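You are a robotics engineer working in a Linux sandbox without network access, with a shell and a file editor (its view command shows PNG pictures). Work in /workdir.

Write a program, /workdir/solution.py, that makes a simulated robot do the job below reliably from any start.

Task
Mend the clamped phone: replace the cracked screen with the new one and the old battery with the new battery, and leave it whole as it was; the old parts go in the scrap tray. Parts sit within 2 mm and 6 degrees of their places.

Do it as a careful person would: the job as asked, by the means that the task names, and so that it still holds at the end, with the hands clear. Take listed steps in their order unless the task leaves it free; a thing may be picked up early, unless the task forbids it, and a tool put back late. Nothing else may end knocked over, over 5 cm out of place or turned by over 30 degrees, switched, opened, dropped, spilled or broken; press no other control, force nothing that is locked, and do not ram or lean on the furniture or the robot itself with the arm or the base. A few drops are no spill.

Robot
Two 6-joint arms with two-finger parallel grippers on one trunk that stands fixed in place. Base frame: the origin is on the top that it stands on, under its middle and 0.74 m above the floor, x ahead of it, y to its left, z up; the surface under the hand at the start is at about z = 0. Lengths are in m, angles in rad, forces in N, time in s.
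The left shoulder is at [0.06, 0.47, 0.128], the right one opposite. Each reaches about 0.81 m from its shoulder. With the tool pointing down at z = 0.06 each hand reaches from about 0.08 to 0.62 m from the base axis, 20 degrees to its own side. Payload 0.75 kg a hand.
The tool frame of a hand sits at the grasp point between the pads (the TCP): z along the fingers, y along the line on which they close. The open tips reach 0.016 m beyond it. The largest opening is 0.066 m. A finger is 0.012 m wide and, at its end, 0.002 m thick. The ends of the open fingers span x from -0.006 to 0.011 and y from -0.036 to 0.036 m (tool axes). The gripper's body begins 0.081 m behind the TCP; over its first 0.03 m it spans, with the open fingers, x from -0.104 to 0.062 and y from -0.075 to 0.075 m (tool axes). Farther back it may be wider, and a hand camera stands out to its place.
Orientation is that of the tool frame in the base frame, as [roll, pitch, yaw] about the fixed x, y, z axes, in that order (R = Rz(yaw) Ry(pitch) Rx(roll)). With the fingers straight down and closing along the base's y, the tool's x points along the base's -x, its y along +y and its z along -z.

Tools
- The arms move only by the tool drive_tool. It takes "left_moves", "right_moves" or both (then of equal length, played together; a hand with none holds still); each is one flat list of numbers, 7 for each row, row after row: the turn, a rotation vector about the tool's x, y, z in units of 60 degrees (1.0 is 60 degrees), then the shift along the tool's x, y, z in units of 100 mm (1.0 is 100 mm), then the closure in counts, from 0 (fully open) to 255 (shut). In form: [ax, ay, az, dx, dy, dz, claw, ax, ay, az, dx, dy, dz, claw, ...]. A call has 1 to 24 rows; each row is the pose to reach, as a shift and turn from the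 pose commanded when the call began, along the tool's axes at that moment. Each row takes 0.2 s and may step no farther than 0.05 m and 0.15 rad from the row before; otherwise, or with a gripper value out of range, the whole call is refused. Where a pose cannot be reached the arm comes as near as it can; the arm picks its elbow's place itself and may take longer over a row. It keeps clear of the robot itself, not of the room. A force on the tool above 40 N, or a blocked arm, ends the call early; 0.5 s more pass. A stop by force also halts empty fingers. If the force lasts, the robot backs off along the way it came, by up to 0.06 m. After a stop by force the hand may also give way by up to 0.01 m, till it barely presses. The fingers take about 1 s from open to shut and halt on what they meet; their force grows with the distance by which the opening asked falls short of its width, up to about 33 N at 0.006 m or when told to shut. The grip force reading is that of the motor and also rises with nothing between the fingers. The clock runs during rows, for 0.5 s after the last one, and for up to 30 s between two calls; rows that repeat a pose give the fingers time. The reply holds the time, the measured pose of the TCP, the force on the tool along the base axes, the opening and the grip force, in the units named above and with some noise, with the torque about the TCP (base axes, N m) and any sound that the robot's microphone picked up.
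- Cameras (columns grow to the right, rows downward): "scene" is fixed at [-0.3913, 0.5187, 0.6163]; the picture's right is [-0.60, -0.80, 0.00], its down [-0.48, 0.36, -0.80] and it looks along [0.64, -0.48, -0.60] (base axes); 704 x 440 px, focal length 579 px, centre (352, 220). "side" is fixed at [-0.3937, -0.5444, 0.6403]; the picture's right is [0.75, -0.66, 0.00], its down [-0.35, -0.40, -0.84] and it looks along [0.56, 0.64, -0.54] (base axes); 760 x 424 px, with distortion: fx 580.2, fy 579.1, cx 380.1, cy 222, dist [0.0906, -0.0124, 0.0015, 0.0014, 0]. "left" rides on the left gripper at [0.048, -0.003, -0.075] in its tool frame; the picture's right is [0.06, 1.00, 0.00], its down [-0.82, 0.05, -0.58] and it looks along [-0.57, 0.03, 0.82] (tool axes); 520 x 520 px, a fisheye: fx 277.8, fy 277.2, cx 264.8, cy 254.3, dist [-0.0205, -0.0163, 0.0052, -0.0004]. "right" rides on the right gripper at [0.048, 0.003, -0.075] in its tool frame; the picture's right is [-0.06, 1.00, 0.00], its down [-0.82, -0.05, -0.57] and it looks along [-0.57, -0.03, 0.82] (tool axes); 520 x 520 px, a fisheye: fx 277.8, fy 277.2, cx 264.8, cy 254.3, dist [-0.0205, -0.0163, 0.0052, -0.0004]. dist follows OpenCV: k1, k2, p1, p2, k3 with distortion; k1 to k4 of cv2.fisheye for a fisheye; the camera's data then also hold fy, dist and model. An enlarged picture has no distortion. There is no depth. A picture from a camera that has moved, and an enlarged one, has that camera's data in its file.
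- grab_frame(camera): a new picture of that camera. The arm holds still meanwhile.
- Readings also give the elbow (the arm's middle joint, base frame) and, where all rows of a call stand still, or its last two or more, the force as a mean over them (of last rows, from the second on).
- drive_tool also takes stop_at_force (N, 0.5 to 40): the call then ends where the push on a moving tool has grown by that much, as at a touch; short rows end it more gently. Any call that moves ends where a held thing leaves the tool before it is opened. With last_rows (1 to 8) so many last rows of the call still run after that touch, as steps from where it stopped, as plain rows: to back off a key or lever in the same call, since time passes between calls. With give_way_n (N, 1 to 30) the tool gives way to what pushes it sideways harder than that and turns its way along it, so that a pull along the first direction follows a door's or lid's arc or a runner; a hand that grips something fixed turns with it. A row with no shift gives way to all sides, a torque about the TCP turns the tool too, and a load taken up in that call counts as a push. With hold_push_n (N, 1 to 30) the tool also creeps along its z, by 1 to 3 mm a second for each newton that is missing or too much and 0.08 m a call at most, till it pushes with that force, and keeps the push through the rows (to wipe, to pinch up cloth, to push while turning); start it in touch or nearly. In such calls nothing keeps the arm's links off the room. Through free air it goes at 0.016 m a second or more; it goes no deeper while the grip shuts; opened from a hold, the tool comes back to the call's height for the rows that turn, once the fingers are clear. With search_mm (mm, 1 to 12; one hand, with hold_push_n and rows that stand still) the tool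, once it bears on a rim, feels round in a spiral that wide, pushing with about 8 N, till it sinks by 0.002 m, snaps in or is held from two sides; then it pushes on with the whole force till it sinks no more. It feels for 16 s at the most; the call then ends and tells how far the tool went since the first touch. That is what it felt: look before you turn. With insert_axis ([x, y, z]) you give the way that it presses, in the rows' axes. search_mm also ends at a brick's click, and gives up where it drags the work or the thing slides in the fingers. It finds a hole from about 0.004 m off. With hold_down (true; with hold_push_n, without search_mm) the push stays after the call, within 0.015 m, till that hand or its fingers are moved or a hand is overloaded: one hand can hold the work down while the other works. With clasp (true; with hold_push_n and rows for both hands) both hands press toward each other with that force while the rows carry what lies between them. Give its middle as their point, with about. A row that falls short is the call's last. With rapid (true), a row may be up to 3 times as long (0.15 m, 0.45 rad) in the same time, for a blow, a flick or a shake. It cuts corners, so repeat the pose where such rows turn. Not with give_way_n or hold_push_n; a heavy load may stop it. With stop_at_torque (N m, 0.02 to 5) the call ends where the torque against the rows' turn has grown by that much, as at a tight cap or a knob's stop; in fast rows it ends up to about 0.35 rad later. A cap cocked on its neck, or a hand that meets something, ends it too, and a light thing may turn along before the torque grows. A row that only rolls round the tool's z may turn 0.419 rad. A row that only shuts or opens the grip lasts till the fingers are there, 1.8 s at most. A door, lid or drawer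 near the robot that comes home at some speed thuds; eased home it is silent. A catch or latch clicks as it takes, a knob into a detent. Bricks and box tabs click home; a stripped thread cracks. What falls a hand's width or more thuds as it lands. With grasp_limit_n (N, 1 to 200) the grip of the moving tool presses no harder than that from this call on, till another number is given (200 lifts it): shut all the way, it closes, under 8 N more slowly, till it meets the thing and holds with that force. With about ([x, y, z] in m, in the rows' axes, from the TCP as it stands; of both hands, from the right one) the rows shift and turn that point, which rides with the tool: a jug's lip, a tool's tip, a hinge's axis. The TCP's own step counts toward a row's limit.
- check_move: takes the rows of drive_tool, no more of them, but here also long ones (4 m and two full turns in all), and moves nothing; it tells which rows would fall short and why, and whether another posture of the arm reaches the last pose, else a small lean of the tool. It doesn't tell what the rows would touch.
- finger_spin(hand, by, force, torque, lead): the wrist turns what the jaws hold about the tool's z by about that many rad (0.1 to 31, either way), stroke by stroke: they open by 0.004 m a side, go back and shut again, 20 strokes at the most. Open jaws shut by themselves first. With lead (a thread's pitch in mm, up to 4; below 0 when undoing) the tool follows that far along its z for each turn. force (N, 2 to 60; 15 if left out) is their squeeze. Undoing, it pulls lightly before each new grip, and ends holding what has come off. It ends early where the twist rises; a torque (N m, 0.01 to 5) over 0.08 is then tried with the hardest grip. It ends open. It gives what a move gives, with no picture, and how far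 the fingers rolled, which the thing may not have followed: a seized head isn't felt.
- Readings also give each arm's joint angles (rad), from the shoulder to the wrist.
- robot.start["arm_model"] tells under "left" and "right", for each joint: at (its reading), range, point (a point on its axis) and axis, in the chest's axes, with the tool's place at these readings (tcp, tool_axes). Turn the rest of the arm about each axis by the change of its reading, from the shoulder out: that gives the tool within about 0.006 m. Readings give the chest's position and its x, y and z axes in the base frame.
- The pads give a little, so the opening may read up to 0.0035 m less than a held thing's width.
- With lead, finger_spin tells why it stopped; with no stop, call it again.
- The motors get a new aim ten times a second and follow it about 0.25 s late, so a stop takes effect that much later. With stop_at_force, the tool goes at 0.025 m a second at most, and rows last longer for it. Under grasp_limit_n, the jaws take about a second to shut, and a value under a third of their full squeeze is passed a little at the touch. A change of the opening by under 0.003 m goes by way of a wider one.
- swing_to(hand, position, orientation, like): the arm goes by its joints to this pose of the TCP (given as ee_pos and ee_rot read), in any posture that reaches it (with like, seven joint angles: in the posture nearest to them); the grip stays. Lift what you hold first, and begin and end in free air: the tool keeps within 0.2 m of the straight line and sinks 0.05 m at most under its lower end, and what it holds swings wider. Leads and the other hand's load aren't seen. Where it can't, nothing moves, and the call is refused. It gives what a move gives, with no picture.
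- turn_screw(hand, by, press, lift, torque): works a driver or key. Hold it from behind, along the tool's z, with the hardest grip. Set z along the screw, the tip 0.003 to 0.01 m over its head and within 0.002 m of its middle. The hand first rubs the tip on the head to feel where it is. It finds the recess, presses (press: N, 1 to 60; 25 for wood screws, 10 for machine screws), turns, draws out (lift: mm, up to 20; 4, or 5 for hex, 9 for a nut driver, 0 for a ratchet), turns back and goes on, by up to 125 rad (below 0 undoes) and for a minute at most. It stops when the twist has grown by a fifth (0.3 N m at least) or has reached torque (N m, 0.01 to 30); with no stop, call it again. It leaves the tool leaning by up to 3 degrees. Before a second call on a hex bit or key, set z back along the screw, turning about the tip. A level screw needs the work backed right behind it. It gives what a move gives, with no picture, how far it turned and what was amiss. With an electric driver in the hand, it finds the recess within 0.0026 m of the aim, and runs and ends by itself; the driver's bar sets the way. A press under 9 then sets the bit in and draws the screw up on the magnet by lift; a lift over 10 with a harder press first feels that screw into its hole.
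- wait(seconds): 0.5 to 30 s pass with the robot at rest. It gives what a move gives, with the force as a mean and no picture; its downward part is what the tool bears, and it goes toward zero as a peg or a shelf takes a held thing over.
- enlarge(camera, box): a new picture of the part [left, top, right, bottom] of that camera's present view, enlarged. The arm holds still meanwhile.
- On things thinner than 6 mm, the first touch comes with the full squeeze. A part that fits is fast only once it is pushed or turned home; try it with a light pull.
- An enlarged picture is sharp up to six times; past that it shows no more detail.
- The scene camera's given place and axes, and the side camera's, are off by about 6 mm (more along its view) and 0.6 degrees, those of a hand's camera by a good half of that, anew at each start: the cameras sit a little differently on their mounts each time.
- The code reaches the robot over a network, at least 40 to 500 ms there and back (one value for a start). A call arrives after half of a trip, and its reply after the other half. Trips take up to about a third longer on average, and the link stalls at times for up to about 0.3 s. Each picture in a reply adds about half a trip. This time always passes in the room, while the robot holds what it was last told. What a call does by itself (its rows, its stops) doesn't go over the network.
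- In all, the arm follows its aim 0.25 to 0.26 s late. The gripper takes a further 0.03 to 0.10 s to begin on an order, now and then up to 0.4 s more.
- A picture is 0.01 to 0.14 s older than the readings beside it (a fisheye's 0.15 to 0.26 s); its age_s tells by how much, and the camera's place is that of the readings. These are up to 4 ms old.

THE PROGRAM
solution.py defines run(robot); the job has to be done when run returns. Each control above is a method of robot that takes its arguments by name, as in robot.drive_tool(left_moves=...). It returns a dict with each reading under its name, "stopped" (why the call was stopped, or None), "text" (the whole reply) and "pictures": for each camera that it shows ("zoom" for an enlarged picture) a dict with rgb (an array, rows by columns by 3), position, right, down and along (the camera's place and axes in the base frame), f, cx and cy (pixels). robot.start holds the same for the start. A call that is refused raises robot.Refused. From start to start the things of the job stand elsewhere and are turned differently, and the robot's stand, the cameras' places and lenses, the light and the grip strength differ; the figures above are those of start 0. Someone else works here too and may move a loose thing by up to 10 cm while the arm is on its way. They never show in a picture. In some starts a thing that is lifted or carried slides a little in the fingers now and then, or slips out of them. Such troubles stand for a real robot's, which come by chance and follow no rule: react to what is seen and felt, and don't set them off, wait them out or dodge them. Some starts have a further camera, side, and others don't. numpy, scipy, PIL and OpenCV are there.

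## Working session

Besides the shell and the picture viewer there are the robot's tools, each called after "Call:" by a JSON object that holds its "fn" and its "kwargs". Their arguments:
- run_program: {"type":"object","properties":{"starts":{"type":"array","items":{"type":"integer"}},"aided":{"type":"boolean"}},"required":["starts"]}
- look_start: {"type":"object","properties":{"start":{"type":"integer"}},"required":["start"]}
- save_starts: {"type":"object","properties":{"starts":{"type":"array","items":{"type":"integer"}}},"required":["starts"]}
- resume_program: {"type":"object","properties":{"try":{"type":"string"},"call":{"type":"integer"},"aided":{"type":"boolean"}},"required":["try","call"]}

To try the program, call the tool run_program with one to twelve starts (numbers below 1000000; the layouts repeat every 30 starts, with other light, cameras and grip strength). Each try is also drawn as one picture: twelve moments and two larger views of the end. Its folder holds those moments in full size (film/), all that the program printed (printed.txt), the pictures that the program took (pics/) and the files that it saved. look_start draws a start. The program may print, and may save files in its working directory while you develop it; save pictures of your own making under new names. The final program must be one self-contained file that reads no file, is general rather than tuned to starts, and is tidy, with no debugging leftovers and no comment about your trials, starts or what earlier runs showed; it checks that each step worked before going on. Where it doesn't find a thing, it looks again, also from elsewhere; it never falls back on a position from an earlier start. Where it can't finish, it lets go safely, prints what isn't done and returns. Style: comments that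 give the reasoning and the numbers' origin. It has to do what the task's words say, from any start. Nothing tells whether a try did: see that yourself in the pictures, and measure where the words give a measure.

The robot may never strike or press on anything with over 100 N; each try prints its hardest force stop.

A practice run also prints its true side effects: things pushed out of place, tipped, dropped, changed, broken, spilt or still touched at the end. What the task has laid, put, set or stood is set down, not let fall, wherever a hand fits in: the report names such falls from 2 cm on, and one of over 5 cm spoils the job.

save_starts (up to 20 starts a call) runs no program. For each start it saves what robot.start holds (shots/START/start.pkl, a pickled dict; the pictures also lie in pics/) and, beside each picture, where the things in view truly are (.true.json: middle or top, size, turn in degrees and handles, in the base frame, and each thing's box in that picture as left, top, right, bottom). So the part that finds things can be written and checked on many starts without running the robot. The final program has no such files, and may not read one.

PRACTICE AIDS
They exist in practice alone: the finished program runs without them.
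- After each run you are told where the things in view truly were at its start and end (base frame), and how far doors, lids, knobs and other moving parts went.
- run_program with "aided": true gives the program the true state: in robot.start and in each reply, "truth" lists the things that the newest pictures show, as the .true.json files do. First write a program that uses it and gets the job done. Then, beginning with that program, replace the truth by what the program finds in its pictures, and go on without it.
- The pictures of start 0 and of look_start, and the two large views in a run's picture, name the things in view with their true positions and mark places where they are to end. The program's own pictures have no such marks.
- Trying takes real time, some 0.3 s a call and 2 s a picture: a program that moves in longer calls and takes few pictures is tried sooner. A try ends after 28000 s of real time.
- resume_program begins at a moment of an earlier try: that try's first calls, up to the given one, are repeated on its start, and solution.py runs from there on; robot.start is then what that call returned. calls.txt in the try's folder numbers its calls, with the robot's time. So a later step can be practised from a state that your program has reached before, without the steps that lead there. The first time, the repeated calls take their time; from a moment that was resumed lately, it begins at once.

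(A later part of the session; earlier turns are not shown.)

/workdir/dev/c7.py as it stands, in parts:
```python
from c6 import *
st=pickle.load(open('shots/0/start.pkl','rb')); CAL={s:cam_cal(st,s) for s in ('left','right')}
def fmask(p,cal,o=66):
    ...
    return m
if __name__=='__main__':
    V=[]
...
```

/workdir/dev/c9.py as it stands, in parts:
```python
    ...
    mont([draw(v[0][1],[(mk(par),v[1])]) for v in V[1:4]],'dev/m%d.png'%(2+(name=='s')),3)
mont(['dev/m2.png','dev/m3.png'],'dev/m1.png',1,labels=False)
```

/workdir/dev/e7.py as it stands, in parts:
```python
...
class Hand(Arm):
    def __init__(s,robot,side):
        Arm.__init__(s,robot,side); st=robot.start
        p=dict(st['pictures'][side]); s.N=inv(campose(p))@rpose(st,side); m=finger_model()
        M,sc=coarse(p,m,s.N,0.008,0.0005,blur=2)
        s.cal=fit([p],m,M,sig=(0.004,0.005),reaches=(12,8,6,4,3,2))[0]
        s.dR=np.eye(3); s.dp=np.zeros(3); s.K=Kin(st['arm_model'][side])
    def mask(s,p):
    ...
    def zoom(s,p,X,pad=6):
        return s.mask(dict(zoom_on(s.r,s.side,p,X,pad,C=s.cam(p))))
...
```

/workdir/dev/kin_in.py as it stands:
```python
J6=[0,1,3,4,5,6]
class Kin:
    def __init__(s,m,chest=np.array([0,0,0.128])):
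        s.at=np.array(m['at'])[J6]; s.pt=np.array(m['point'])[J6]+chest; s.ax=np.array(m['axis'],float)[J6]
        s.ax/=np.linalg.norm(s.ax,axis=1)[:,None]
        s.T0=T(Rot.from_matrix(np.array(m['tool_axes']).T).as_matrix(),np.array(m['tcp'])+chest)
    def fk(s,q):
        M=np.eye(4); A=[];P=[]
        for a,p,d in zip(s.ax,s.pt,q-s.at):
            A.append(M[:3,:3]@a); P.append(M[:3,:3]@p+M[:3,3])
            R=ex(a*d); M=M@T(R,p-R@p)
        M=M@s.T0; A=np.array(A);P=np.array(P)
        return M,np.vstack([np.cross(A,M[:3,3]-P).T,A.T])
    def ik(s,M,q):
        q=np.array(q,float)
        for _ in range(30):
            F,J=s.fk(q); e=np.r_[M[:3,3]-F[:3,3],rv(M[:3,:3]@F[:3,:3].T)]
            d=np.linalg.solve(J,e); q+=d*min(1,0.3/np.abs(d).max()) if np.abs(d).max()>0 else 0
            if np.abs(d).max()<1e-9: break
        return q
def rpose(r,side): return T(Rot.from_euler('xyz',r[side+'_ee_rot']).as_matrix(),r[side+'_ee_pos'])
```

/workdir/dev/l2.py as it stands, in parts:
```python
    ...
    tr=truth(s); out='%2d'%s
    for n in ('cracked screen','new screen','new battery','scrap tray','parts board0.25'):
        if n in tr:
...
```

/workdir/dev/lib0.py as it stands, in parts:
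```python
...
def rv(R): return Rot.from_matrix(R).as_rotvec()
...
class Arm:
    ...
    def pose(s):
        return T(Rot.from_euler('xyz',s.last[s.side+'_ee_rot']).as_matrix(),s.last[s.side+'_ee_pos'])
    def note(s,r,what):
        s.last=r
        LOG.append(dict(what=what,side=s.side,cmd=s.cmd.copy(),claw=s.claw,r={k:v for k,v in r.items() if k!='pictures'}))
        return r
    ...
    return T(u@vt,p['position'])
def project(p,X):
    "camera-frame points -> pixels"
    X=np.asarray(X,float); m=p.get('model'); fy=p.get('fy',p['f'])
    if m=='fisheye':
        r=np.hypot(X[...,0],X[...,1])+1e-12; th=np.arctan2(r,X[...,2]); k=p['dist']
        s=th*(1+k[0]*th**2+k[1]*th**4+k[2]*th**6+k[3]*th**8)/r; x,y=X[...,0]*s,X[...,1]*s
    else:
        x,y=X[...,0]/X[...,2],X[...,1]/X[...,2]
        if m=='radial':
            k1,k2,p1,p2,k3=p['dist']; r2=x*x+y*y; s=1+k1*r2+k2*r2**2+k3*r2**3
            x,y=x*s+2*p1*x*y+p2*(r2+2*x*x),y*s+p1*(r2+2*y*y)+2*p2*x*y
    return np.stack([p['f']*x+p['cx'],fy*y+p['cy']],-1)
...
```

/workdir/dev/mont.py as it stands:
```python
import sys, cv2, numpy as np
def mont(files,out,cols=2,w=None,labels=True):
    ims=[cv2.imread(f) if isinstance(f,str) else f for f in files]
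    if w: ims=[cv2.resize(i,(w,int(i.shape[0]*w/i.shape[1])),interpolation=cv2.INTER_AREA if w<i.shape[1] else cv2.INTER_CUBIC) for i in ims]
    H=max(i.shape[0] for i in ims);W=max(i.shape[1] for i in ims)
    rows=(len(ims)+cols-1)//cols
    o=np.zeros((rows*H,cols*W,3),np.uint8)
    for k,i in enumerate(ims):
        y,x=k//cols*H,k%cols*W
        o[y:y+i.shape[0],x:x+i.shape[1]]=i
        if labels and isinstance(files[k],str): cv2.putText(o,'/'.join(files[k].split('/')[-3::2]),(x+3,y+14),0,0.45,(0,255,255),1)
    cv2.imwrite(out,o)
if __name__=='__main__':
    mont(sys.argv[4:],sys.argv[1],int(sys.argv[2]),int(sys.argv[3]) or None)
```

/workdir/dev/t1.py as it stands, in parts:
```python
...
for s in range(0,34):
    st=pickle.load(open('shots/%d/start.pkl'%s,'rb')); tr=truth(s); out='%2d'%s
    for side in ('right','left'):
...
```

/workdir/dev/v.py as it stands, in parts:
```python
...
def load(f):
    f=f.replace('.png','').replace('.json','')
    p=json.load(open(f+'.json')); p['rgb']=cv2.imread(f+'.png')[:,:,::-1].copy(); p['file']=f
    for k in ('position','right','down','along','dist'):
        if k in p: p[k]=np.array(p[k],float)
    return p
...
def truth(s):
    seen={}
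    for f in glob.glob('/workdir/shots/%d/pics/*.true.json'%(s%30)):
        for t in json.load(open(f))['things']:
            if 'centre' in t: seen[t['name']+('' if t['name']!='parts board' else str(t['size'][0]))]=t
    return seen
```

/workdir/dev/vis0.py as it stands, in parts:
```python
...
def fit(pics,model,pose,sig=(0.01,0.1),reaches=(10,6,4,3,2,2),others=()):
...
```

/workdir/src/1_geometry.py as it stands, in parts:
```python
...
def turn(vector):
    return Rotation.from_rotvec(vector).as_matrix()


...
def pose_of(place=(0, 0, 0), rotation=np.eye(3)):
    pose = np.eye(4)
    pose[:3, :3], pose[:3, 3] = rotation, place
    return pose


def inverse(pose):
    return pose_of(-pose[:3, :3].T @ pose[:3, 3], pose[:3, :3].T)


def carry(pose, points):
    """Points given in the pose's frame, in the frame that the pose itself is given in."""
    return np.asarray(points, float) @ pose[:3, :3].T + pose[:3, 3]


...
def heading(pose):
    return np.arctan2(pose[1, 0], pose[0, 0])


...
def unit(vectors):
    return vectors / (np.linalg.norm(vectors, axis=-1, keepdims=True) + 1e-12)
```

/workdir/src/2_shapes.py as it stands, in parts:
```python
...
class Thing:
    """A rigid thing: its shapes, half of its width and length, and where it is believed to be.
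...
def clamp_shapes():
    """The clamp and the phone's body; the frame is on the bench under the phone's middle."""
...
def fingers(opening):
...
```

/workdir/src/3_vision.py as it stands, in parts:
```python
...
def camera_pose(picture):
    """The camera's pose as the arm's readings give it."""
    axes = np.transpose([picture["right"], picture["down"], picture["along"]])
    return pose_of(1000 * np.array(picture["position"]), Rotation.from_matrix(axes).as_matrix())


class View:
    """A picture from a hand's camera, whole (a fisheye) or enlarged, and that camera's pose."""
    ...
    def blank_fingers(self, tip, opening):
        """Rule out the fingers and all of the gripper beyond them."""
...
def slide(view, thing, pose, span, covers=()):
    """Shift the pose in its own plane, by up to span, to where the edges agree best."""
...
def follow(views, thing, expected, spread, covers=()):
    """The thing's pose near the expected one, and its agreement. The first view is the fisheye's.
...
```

```bash
cd /workdir && cat > dev/l3.py <<'E'
from v import *
def things(s):
    seen={}
    for f in glob.glob('shots/%d/pics/*.true.json'%s):
        for t in json.load(open(f))['things']:
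            if 'centre' in t: seen[t['name']+str(t['centre'])]=t
    return list(seen.values())
if __name__=='__main__':
  ims=[]
  for s in range(30):
    im=np.full((330,330,3),255,np.uint8); T=things(s); sc=[t for t in T if t['name']=='new screen'][0]; c0=1000*np.array(sc['centre'][:2]); k=1.1
    P=lambda p:np.round((np.array([[0,-1],[-1,0]])@(np.array(p)-c0).T).T*k+165).astype(np.int32)
    def rect(c,size,yaw,col,th=1):
        R=turn(np.radians(yaw)*UP)[:2,:2]; cv2.polylines(im,[P(np.array([(-1,-1),(1,-1),(1,1),(-1,1)])*np.array(size)/2@R.T+c)],True,col,th,cv2.LINE_AA)
    for t in T:
        c=1000*np.array(t['centre'][:2]); sz=1000*np.array(t['size'][:2])
        rect(c,sz,t['yaw'],(0,0,255) if t is sc else (0,0,0))
        if t['name']=='cracked screen': rect(c,(196,80),t['yaw'],(200,0,0))
    R=turn(np.radians(sc['yaw'])*UP)[:2,:2]
    for sg in(1,-1): rect(c0+R@(0,34*sg),(11,2.5),sc['yaw'],(0,150,0),2)
    cv2.circle(im,tuple(map(int,P((0,0)))),int(45*k),(0,0,0)); cv2.circle(im,tuple(map(int,P((60,470)))),int(100*k),(0,0,0))
    cv2.putText(im,'%d t%d z%s'%(s,sc['tilt'],sc['foot_top_z'][1]),(3,14),0,.5,(0,0,0)); cv2.rectangle(im,(0,0),(329,329),(180,)*3); ims.append(im)
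  mont(ims,'dev/m2.png',6)
E
python3 dev/l3.py
cat > dev/a5.py <<'E'
from v import *
exec(open('dev/lib0.py').read().replace('def project','def project0')); exec(open('dev/kin_in.py').read().split('def rpose')[0])
st=pickle.load(open('shots/0/start.pkl','rb')); K=Kin(st['arm_model']['right'])
def m2mm(M): M=M.copy(); M[:3,3]*=1000; return M
def mm2m(M): M=M.copy(); M[:3,3]/=1000; return M
tcp=pose_of(1000*np.array(st['right_ee_pos']),Rot.from_euler('xyz',st['right_ee_rot']).as_matrix()); N=inverse(camera_pose(st['pictures']['right']))@tcp
p=st['pictures']['right']; v=View(p,camera_pose(p)); f=fingers(66); t=slide(v,f,tcp@TCP_TO_TIP,9); t=fit([v],f,t,t,(4,.005),(12,8,6,4,3,2)); cal=inverse(v.pose)@t@inverse(TCP_TO_TIP)
H=pose_of((243,10,0)); cl=Thing('c',clamp_shapes(),(40,98),0)
dR=turn(np.radians([2.1,-.4,-3.5])); dp=np.array([-9,3,6.3])
for f in sorted(glob.glob('runs/01[1256]_start0/pics/*_right.json')):
    p=load(f); C=camera_pose(p); v=View(p,pose_of(C[:3,3]+dp,dR@C[:3,:3]))
    if np.linalg.norm(C[:2,3]-H[:2,3])>170: continue
    v.blank_fingers(v.pose@cal@TCP_TO_TIP,50)
    P,g=follow([v],cl,H,(6,.04))
    if g<.6: continue
    Ct=H@inverse(P)@v.pose; read=C@N; yaw=heading(read)
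    q0=np.array([1.185,.606,1.222,.01,1.349,1.185+yaw-np.pi/2 if 0 else 0]); q0[5]=(-.45+(-1.508-yaw)+np.pi)%(2*np.pi)-np.pi
    q=K.ik(mm2m(read),q0); qt=K.ik(mm2m(Ct@cal),q)
    print(f[5:8],f[-14:-11],'%.2f'%g,(read[:3,3]-H[:3,3]).round(0),'%4.0f'%np.degrees(yaw),'dq',((qt-q)*1e3).round(0),'dp',((Ct@cal)[:3,3]-read[:3,3]).round(1),'dR',np.degrees(rv(Ct[:3,:3]@C[:3,:3].T)).round(1))
E
python3 dev/a5.py
```

```text
011 003 1.00 [  1.  -4. 120.]  -90 dq [  9. -19.  28.   4. -45.  76.] dp [-4.   4.5  1.4] dR [ 2.1 -0.6 -3.9]
011 005 1.00 [  4.   2. 102.]  -86 dq [ 11. -22.  25.   1. -45.  80.] dp [-4.5  5.6  4.1] dR [ 2.4 -0.9 -4. ]
011 008 1.00 [ 4. -1. 93.]  -86 dq [ 12. -13.  18.   4. -41.  71.] dp [-4.7  6.5  1.5] dR [ 2.1 -0.7 -3.5]
011 010 1.00 [ 6. -2. 72.]  -86 dq [ 11. -12.  13.   2. -36.  73.] dp [-4.2  6.4  2.3] dR [ 2.  -0.7 -3.6]
011 012 1.00 [ 6. -3. 67.]  -86 dq [ 12. -11.  14.   2. -37.  74.] dp [-4.6  6.5  1.6] dR [ 1.9 -0.7 -3.6]
011 014 1.00 [ 6. -3. 50.]  -87 dq [ 13. -11.   8.   0. -31.  75.] dp [-4.5  6.7  3.1] dR [ 1.9 -0.8 -3.6]
011 016 1.00 [ 6. -5. 46.]  -87 dq [ 14. -16.  15.  -2. -44.  77.] dp [-4.2  8.   3.8] dR [ 2.5 -1.2 -3.6]
011 019 0.99 [ 6. -6. 46.]  -87 dq [ 15.  -9.  12.  -3. -39.  78.] dp [-4.7  7.2  1.1] dR [ 1.9 -1.1 -3.6]
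011 021 0.99 [ 4. -4. 48.]  -86 dq [ 15. -11.  18.  -4. -42.  79.] dp [-4.7  6.3  0.2] dR [ 1.9 -1.1 -3.7]
011 023 1.00 [ 5. -2. 50.]  -86 dq [ 13.  -8.  11.  -2. -33.  77.] dp [-4.7  6.4  1. ] dR [ 1.7 -0.9 -3.6]
011 025 0.99 [ 5. -1. 50.]  -86 dq [ 16. -10.  14.  -7. -38.  81.] dp [-4.8  6.6  1. ] dR [ 1.8 -1.2 -3.6]
011 027 1.00 [ 5.  1. 46.]  -86 dq [ 13.  -8.   7.   1. -31.  75.] dp [-4.7  6.8  1.8] dR [ 1.8 -0.6 -3.6]
011 030 0.99 [ 4. -2. 40.]  -86 dq [ 14.  -9.  10.  -1. -35.  76.] dp [-4.6  7.1  1.6] dR [ 1.9 -0.9 -3.6]
011 032 0.99 [ 3. -6. 39.]  -86 dq [ 14. -10.  10.  -1. -37.  77.] dp [-4.5  7.5  2.1] dR [ 2.  -1.  -3.6]
011 034 0.99 [ 5. -6. 39.]  -86 dq [ 14.  -9.  11.  -2. -35.  78.] dp [-4.7  6.9  1.4] dR [ 1.8 -1.  -3.6]
012 058 1.00 [ 10.  14. 121.]  -86 dq [  8. -27.  43.   5. -54.  72.] dp [-4.1  4.4  1.3] dR [ 2.2 -0.7 -3.7]
012 064 1.00 [11. 26. 71.]  -86 dq [ 10. -13.  12.   3. -34.  76.] dp [-3.8  6.7  3.3] dR [ 2.1 -0.8 -3.8]
012 069 1.00 [11. 53. 66.]  -86 dq [ 11. -12.  21.   3. -39.  75.] dp [-4.7  6.5  0.4] dR [ 1.8 -0.7 -3.7]
012 075 0.98 [-10.  -3.  59.]    3 dq [ 14. -15.  20.  -2. -39.  83.] dp [-5.3  5.4  1.6] dR [ 1.8 -0.9 -3.9]
012 081 0.96 [23. -5. 67.] -176 dq [ 10.  -6.   7.  -3. -31.  73.] dp [-2.5  6.2  1. ] dR [ 1.4 -1.1 -3.6]
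012 086 0.99 [24. 33. 66.] -132 dq [ 10.  -6.   6.   1. -26.  90.] dp [-3.6  6.1  1.3] dR [ 1.5 -0.8 -4.6]
012 092 0.99 [-4. 15. 57.]  -41 dq [ 17. -19.  29.  -8. -48.  86.] dp [-5.7  5.8  1.3] dR [ 2.  -1.4 -3.9]
012 097 0.99 [ 4. -2. 68.]   95 dq [ 15.  -8.  11. -11. -30.  75.] dp [-3.8  5.3  0.6] dR [ 0.9 -1.4 -3.4]
015 061 1.00 [ 10.  14. 121.]  -86 dq [  8. -26.  42.   5. -54.  72.] dp [-4.1  4.5  1.1] dR [ 2.2 -0.7 -3.7]
015 065 1.00 [  5. -13.  65.]  -87 dq [ 16. -10.  14.  -5. -38.  80.] dp [-4.9  6.6  1. ] dR [ 1.8 -1.1 -3.7]
015 069 1.00 [  6. -12.  47.]  -87 dq [ 15. -10.  14.  -2. -38.  77.] dp [-4.8  6.6  1. ] dR [ 1.8 -1.  -3.6]
015 072 1.00 [  6. -12.  43.]  -87 dq [ 14. -10.  13.  -1. -36.  76.] dp [-4.6  6.5  1.3] dR [ 1.8 -0.9 -3.6]
015 076 1.00 [  6. -13.  38.]  -86 dq [ 12.  -8.  10.   2. -34.  74.] dp [-4.5  6.7  1. ] dR [ 1.8 -0.7 -3.6]
015 087 0.97 [  3. -17.  54.]  -86 dq [ 15. -11.  17.  -4. -42.  79.] dp [-4.7  6.6  0.3] dR [ 1.8 -1.3 -3.6]
015 103 0.72 [136.  -2.  73.]  -87 dq [  5. -20.  35.   9. -35.  90.] dp [-2.9  4.3  1. ] dR [ 1.3 -0.4 -4.8]
015 108 0.92 [ 1. 35. 65.]  -86 dq [ 12.  -4.   2.  -0. -28.  76.] dp [-4.6  7.2  1.1] dR [ 1.7 -0.7 -3.7]
015 114 0.91 [ 5. 32. 48.]  -86 dq [ 14.  -7.   7.  -3. -32.  77.] dp [-4.9  7.2  1.4] dR [ 1.8 -0.9 -3.6]
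015 127 0.91 [ 5. 32. 43.]  -87 dq [ 14.  -8.   9.  -1. -33.  77.] dp [-5.1  7.1  1.7] dR [ 1.8 -0.8 -3.6]
015 130 0.92 [ 5. 32. 38.]  -86 dq [ 14.  -5.   6.  -2. -32.  78.] dp [-4.8  7.3  1.2] dR [ 1.8 -0.8 -3.7]
015 142 0.89 [ 5. 32. 59.]  -86 dq [ 12.  -5.   6.   1. -32.  75.] dp [-4.6  7.1  0.6] dR [ 1.8 -0.7 -3.6]
015 151 0.71 [121. -73.  31.]  -86 dq [  2. -14.  26.  22. -48.  59.] dp [-2.2  5.5 -0.1] dR [ 2.5 -0.4 -3.7]
015 157 0.79 [121. -72.  75.]  -86 dq [ 15. -26.  39.  -9. -54.  83.] dp [-3.6  5.   2.1] dR [ 1.8 -1.9 -3.8]
015 165 1.00 [ 7. 22. 79.]  -87 dq [ 12.  -6.   8.   1. -33.  75.] dp [-4.5  7.1  1. ] dR [ 1.8 -0.7 -3.7]
015 176 0.91 [52. -9. 61.]    4 dq [ 12. -12.  18.  -0. -32.  77.] dp [-4.7  5.2  0.9] dR [ 1.3 -0.6 -3.7]
015 187 0.72 [  7. -52.  59.]  -86 dq [ 14.  -7.   7.   1. -32.  76.] dp [-4.2  7.   1.1] dR [ 1.8 -0.8 -3.6]
015 198 0.86 [-32.  -2.  60.] -176 dq [  3. -22.  31.  13. -54.  57.] dp [-2.7  4.5  1.9] dR [ 2.6 -0.3 -3.4]
016 211 0.96 [  5. -13.  65.]  -86 dq [ 16. -11.  16.  -7. -40.  81.] dp [-4.9  6.4  0.8] dR [ 1.8 -1.2 -3.6]
016 217 0.95 [  7. -12.  47.]  -86 dq [ 14. -10.  13.  -1. -37.  76.] dp [-4.6  6.6  1.2] dR [ 1.8 -1.  -3.6]
016 220 0.95 [  5. -13.  43.]  -86 dq [ 14.  -8.   9.  -1. -34.  76.] dp [-4.8  7.   1.4] dR [ 1.9 -0.9 -3.6]
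016 223 0.95 [  5. -14.  36.]  -86 dq [ 13.  -7.   8.   2. -33.  74.] dp [-4.6  7.   1.4] dR [ 1.9 -0.7 -3.6]
016 234 0.89 [  4. -18.  53.]  -86 dq [ 13. -10.  14.  -1. -39.  77.] dp [-4.5  6.4  0.4] dR [ 1.9 -1.  -3.6]
016 262 1.00 [ 4. 23. 79.]  -86 dq [ 13.  -6.   7.  -1. -33.  76.] dp [-4.7  7.1  0.9] dR [ 1.8 -0.8 -3.6]
016 272 0.92 [51. -9. 60.]    3 dq [ 12. -11.  16.   1. -31.  76.] dp [-4.5  5.3  0.8] dR [ 1.4 -0.6 -3.7]
016 283 0.72 [  6. -52.  59.]  -86 dq [ 14.  -7.   8.  -0. -34.  77.] dp [-4.3  7.1  0.8] dR [ 1.9 -0.9 -3.6]
016 294 0.92 [-33.  -2.  59.] -177 dq [  2. -20.  29.  14. -52.  57.] dp [-2.6  4.5  1.7] dR [ 2.5 -0.2 -3.4]
```

View /workdir/dev/m2.png

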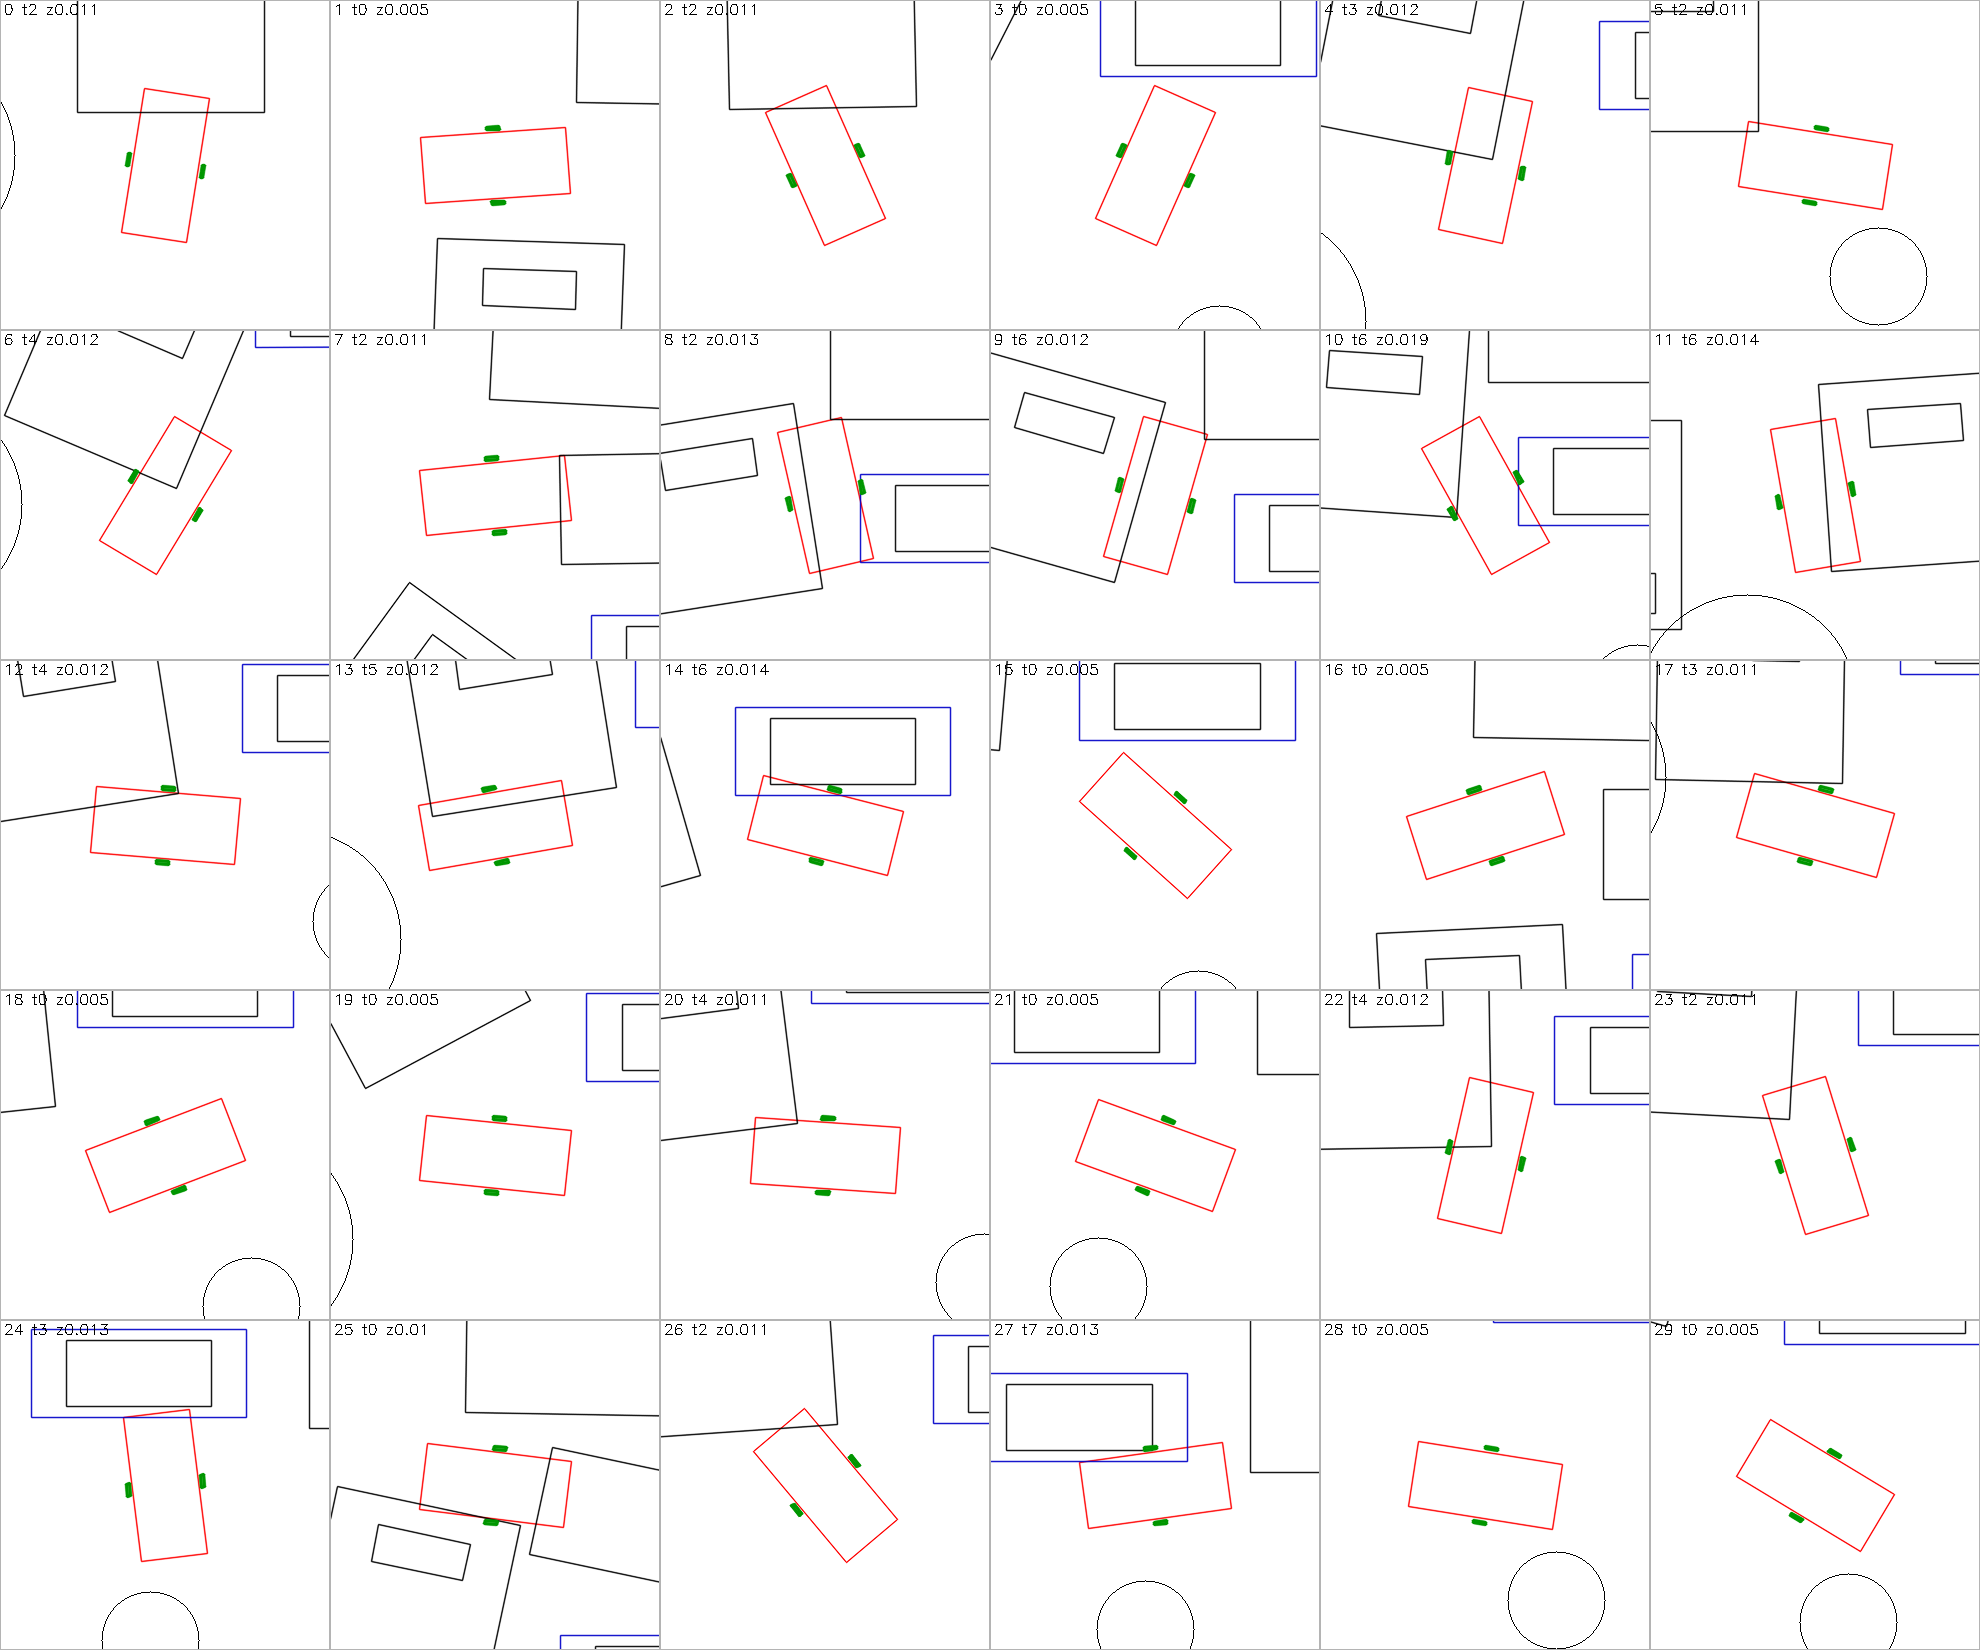

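```bash
cd /workdir && python3 - <<'E'
import pickle,glob,json,cv2
L=pickle.load(open('runs/015_start0/log.pkl','rb'))
for l in L:
    if 'heard' in l['r']: print(repr(l['r']['heard']), l['what'])
st=pickle.load(open('shots/0/start.pkl','rb')); print(st.keys()); print(st['arm_model']['left']); print({k:v for k,v in st['pictures']['right'].items() if k!='rgb'})
for s in range(0,34,3):
    st=pickle.load(open('shots/%d/start.pkl'%s,'rb')); print(st['chest position'],st['chest axes'],st['left_ee_pos'],st['right_ee_pos'],st['arm_model']['left']['point'][0])
for f in sorted(glob.glob('runs/016_start0/pics/*zoom.png'))[:6]: print(cv2.imread(f).shape,json.load(open(f[:-3]+'json')))
print(L[-1]['r']['truth'])
E
python3 - <<'E'
import cv2,numpy as np
a=cv2.imread('/workdir/shots/0/pics/000_side.png'); b=cv2.imread('/workdir/shots/7/pics/000_scene.png')
g=lambda i:(255*(i/255.)**.6).astype(np.uint8)
cv2.imwrite('/workdir/dev/m2.png',np.vstack([cv2.resize(g(a),(1520,848),interpolation=cv2.INTER_CUBIC),cv2.resize(g(b)[:260,150:560],(1520,964),interpolation=cv2.INTER_CUBIC)]))
E
```

```text
'pop' ('rows', 1, {})
'pop' ('rows', 1, {})
dict_keys(['stopped', 'text', 'time_s', 'left_ee_pos', 'left_ee_rot', 'left_contact_force', 'left_wrist_torque', 'left_opening', 'left_grasp_force', 'left_joint angles', 'left_elbow', 'right_ee_pos', 'right_ee_rot', 'right_contact_force', 'right_wrist_torque', 'right_opening', 'right_grasp_force', 'right_joint angles', 'right_elbow', 'chest position', 'chest axes', 'pictures', 'arm_model'])
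{'at': [0.68836, 0.0569, 0.0, 1.42279, 0.00087, 1.68215, 0.68574], 'range': [[-3.05433, 3.05433], [-1.81514, 1.22173], [0.0, 0.0], [0.03491, 3.10669], [-3.05433, 3.05433], [-1.8326, 2.19911], [-3.05433, 3.05433]], 'point': [[0.06, 0.47, -0.048], [0.06, 0.47, 0.0], [0.06, 0.47, 0.0], [0.1191, 0.4214, 0.2962], [0.2729, 0.2949, 0.3144], [0.3498, 0.2316, 0.3235], [0.3481, 0.2329, 0.2188]], 'axis': [[0.0, 0.0, -1.0], [0.6353, 0.7723, 0.0], [0.0, 0.0, 0.0], [0.6353, 0.7723, 0.0], [-0.7691, 0.6327, -0.0911], [0.6354, 0.7722, -0.0009], [0.0162, -0.0121, 0.9998]], 'slides': [False, False, False, False, False, False, False], 'tcp': [0.3466, 0.234, 0.1238], 'tool_axes': [[-0.9999, 0.0019, 0.0154], [0.0021, 0.9999, 0.0121], [-0.0154, 0.0121, -0.9998]]}
{'position': array([ 0.2909, -0.095 ,  0.2889]), 'right': array([ 0.0502,  0.9985, -0.0199]), 'down': array([ 0.8255, -0.0302,  0.5636]), 'along': array([ 0.5622, -0.0446, -0.8258]), 'f': 277.8, 'cx': 264.8, 'cy': 254.3, 'fy': 277.2, 'dist': array([-0.0205, -0.0163,  0.0052, -0.0004]), 'model': 'fisheye', 'age_s': 0.248}
[-0.0, 0.0, 0.1281] [[1.0, -0.0002, 0.0], [0.0002, 1.0, 0.0], [0.0, 0.0, 1.0]] [0.3466, 0.2341, 0.2518] [0.3372, -0.0994, 0.2144] [0.06, 0.47, -0.048]
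[0.0002, 0.0, 0.1281] [[1.0, -0.0002, 0.0], [0.0002, 1.0, 0.0], [0.0, 0.0, 1.0]] [0.3199, 0.1499, 0.2461] [0.3203, -0.1475, 0.2158] [0.06, 0.47, -0.048]
[0.0001, 0.0, 0.1279] [[1.0, -0.0002, 0.0], [0.0002, 1.0, 0.0], [0.0, 0.0, 1.0]] [0.3417, 0.3077, 0.2792] [0.2863, -0.0157, 0.2138] [0.06, 0.47, -0.048]
[0.0002, -0.0002, 0.1281] [[1.0, -0.0002, 0.0], [0.0002, 1.0, 0.0], [0.0, 0.0, 1.0]] [0.3313, 0.2545, 0.217] [0.3466, -0.058, 0.2142] [0.06, 0.47, -0.048]
[-0.0001, -0.0, 0.128] [[1.0, 0.0, 0.0], [0.0, 1.0, 0.0], [0.0, 0.0, 1.0]] [0.3584, 0.214, 0.2162] [0.3456, -0.0632, 0.214] [0.06, 0.47, -0.048]
[0.0002, 0.0001, 0.1281] [[1.0, -0.0002, 0.0], [0.0002, 1.0, 0.0], [0.0, 0.0, 1.0]] [0.3144, 0.1623, 0.267] [0.3179, -0.1517, 0.2158] [0.06, 0.47, -0.048]
[0.0001, 0.0001, 0.128] [[1.0, 0.0, 0.0], [0.0, 1.0, 0.0], [0.0, 0.0, 1.0]] [0.3276, 0.2595, 0.242] [0.2846, -0.0427, 0.257] [0.06, 0.47, -0.048]
[-0.0001, -0.0, 0.1281] [[1.0, -0.0002, 0.0], [0.0002, 1.0, 0.0], [0.0, 0.0, 1.0]] [0.3106, 0.1694, 0.2806] [0.3123, -0.1633, 0.2166] [0.06, 0.47, -0.048]
[0.0001, -0.0001, 0.128] [[1.0, -0.0002, 0.0], [0.0002, 1.0, 0.0], [0.0, 0.0, 1.0]] [0.3246, 0.1394, 0.2155] [0.2737, -0.0887, 0.2576] [0.06, 0.47, -0.048]
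[0.0, 0.0001, 0.128] [[1.0, 0.0, 0.0], [0.0, 1.0, 0.0], [0.0, 0.0, 1.0]] [0.3422, 0.2406, 0.2163] [0.3474, -0.0559, 0.2141] [0.06, 0.47, -0.048]
[0.0001, -0.0, 0.1281] [[1.0, 0.0, 0.0], [0.0, 1.0, 0.0], [0.0, 0.0, 1.0]] [0.2834, 0.2127, 0.2947] [0.3332, -0.1124, 0.215] [0.06, 0.47, -0.048]
[-0.0002, 0.0, 0.128] [[1.0, -0.0002, 0.0], [0.0002, 1.0, 0.0], [0.0, 0.0, 1.0]] [0.3247, 0.1387, 0.2161] [0.3262, -0.135, 0.2643] [0.06, 0.47, -0.048]
(520, 520, 3) {'position': [0.2482, -0.0486, 0.1114], 'right': [-1.0, -0.0012, 0.0033], 'down': [0.0008, 0.8366, 0.5478], 'along': [-0.0033, 0.5478, -0.8366], 'f': 663.4, 'cx': 282.0, 'cy': 414.0, 'age_s': 0.235}
(520, 520, 3) {'position': [0.2479, -0.0497, 0.1304], 'right': [-0.9998, 0.0002, 0.0188], 'down': [0.0099, 0.8585, 0.5127], 'along': [-0.016, 0.5128, -0.8584], 'f': 702.8, 'cx': 296.5, 'cy': 390.3, 'age_s': 0.23}
(520, 520, 3) {'position': [0.3283, -0.2816, 0.1498], 'right': [-1.0, 0.0029, 0.0022], 'down': [0.0036, 0.8359, 0.5489], 'along': [-0.0003, 0.5489, -0.8359], 'f': 820.6, 'cx': 279.6, 'cy': 577.6, 'age_s': 0.236}
(520, 520, 3) {'position': [0.2472, -0.0117, 0.1544], 'right': [-1.0, -0.0003, 0.005], 'down': [0.0024, 0.8377, 0.5462], 'along': [-0.0044, 0.5462, -0.8376], 'f': 353.7, 'cx': 292.8, 'cy': 525.2, 'age_s': 0.241}
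(520, 520, 3) {'position': [0.2472, -0.0117, 0.1543], 'right': [-1.0, -0.0003, 0.005], 'down': [0.0024, 0.8377, 0.5461], 'along': [-0.0044, 0.546, -0.8377], 'f': 1194.9, 'cx': 287.8, 'cy': 569.7, 'age_s': 0.251}
(520, 520, 3) {'position': [0.2472, -0.0117, 0.1543], 'right': [-1.0, -0.0003, 0.0051], 'down': [0.0025, 0.8378, 0.5459], 'along': [-0.0044, 0.5459, -0.8378], 'f': 665.8, 'cx': 303.4, 'cy': 726.6, 'age_s': 0.251}
[{'name': 'new battery', 'centre': [0.226, 0.227, 0.014], 'size': [0.085, 0.034, 0.004], 'yaw': -90.0, 'tilt': 0, 'foot_top_z': [0.012, 0.016]}, {'name': 'connector bracket', 'centre': [0.361, -0.061, 0.007], 'size': [0.014, 0.03, 0.004], 'yaw': -90.0, 'tilt': 0, 'foot_top_z': [0.005, 0.009]}, {'name': 'coil plate', 'centre': [0.375, 0.009, 0.012], 'size': [0.054, 0.043, 0.004], 'yaw': -90.0, 'tilt': 5, 'foot_top_z': [0.008, 0.016]}, {'name': 'new screen', 'centre': [0.051, 0.234, 0.006], 'size': [0.132, 0.06, 0.005], 'yaw': -9.0, 'tilt': 2, 'foot_top_z': [0.0, 0.011]}, {'name': 'cracked screen', 'centre': [0.273, -0.232, 0.007], 'size': [0.132, 0.06, 0.005], 'yaw': -90.0, 'tilt': 0, 'foot_top_z': [0.004, 0.009]}, {'name': 'old battery', 'centre': [0.243, 0.005, 0.023], 'size': [0.085, 0.034, 0.004], 'yaw': -90.0, 'tilt': 0, 'foot_top_z': [0.021, 0.026]}, {'name': 'scrap', 'top': [0.268, -0.235, 0.004], 'size': [0.174, 0.144], 'yaw': -90.0}, {'name': 'parts board', 'centre': [0.383, 0.01, 0.006], 'size': [0.25, 0.1, 0.012], 'yaw': -90.0, 'tilt': 0, 'foot_top_z': [0.0, 0.012]}, {'name': 'parts board', 'centre': [0.184, 0.229, 0.006], 'size': [0.17, 0.17, 0.012], 'yaw': -90.0, 'tilt': 0, 'foot_top_z': [0.0, 0.012]}, {'name': 'scrap tray', 'centre': [0.268, -0.235, 0.012], 'size': [0.18, 0.15, 0.024], 'yaw': -90.0, 'tilt': 0, 'foot_top_z': [0.0, 0.024]}, {'name':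 'earpiece', 'centre': [0.275, 0.52, 0.007], 'size': [0.006, 0.014, 0.004], 'yaw': -90.0, 'tilt': 0, 'foot_top_z': [0.005, 0.009]}, {'name': 'key mat', 'centre': [0.211, 0.525, 0.015], 'size': [0.043, 0.037, 0.007], 'yaw': -90.0, 'tilt': 0, 'foot_top_z': [0.012, 0.019]}, {'name': 'front shell', 'centre': [0.336, 0.565, 0.011], 'size': [0.112, 0.047, 0.011], 'yaw': -90.0, 'tilt': 0, 'foot_top_z': [0.005, 0.016]}, {'name': 'parts board', 'centre': [0.273, 0.565, 0.006], 'size': [0.17, 0.19, 0.012], 'yaw': -90.0, 'tilt': 0, 'foot_top_z': [0.0, 0.012]}, {'name': 'leaflet', 'centre': [0.57, -0.003, 0.133], 'size': [0.42, 0.193, 0.265], 'yaw': -92.0, 'tilt': 0, 'foot_top_z': [0.0, 0.265]}, {'name': 'display window', 'centre': [0.275, 0.605, 0.013], 'size': [0.044, 0.038, 0.002], 'yaw': -90.0, 'tilt': 0, 'foot_top_z': [0.012, 0.014]}]
```

View /workdir/dev/m2.png

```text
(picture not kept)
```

```bash
cd /workdir && cat > dev/l4.py <<'E'
from v import *
def proj(p,X):
    L=carry(inverse(camera_pose(p)),X); x,y=L[:,0]/L[:,2],L[:,1]/L[:,2]
    if 'dist' in p:
        k1,k2,p1,p2,k3=p['dist']; r2=x*x+y*y; s=1+k1*r2+k2*r2**2; x,y=x*s,y*s
    return np.c_[p['f']*x+p['cx'],p.get('fy',p['f'])*y+p['cy']]
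def ray(p,uv):
    C=camera_pose(p); return C[:3,3],unit(C[:3,:3]@np.array([(uv[0]-p['cx'])/p['f'],(uv[1]-p['cy'])/p['f'],1]))
def tri(*rs):
    A=sum(np.eye(3)-np.outer(d,d) for o,d in rs); b=sum((np.eye(3)-np.outer(d,d))@o for o,d in rs); return np.linalg.solve(A,b)
a=load('shots/0/pics/000_side'); b=load('shots/0/pics/000_scene')
print('foot',tri(ray(a,(340,340)),ray(b,(470,305))),'neck',tri(ray(a,(338,287)),ray(b,(480,250))))
ims=[]
for s,c in ((0,'side'),(0,'scene'),(5,'scene'),(7,'scene'),(14,'scene'),(21,'scene')):
    p=load('shots/%d/pics/000_%s'%(s,c)); im=cv2.resize(p['rgb'][:,:,::-1],None,fx=1.3,fy=1.3); t=np.linspace(0,6.3,40)
    for z,r,x in ((0,45,0),(35,45,0),(100,30,0),(200,20,-30),(300,20,-60)):
        cv2.polylines(im,[(proj(p,np.c_[x+r*np.cos(t),r*np.sin(t),z+0*t])*1.3).astype(np.int32)],True,(0,255,255),1)
    ims.append(im)
mont(ims,'dev/m2.png',2)
E
python3 dev/l4.py
```

```text
foot [ 1.83  3.   -6.83] neck [  1.91   1.77 100.13]
```

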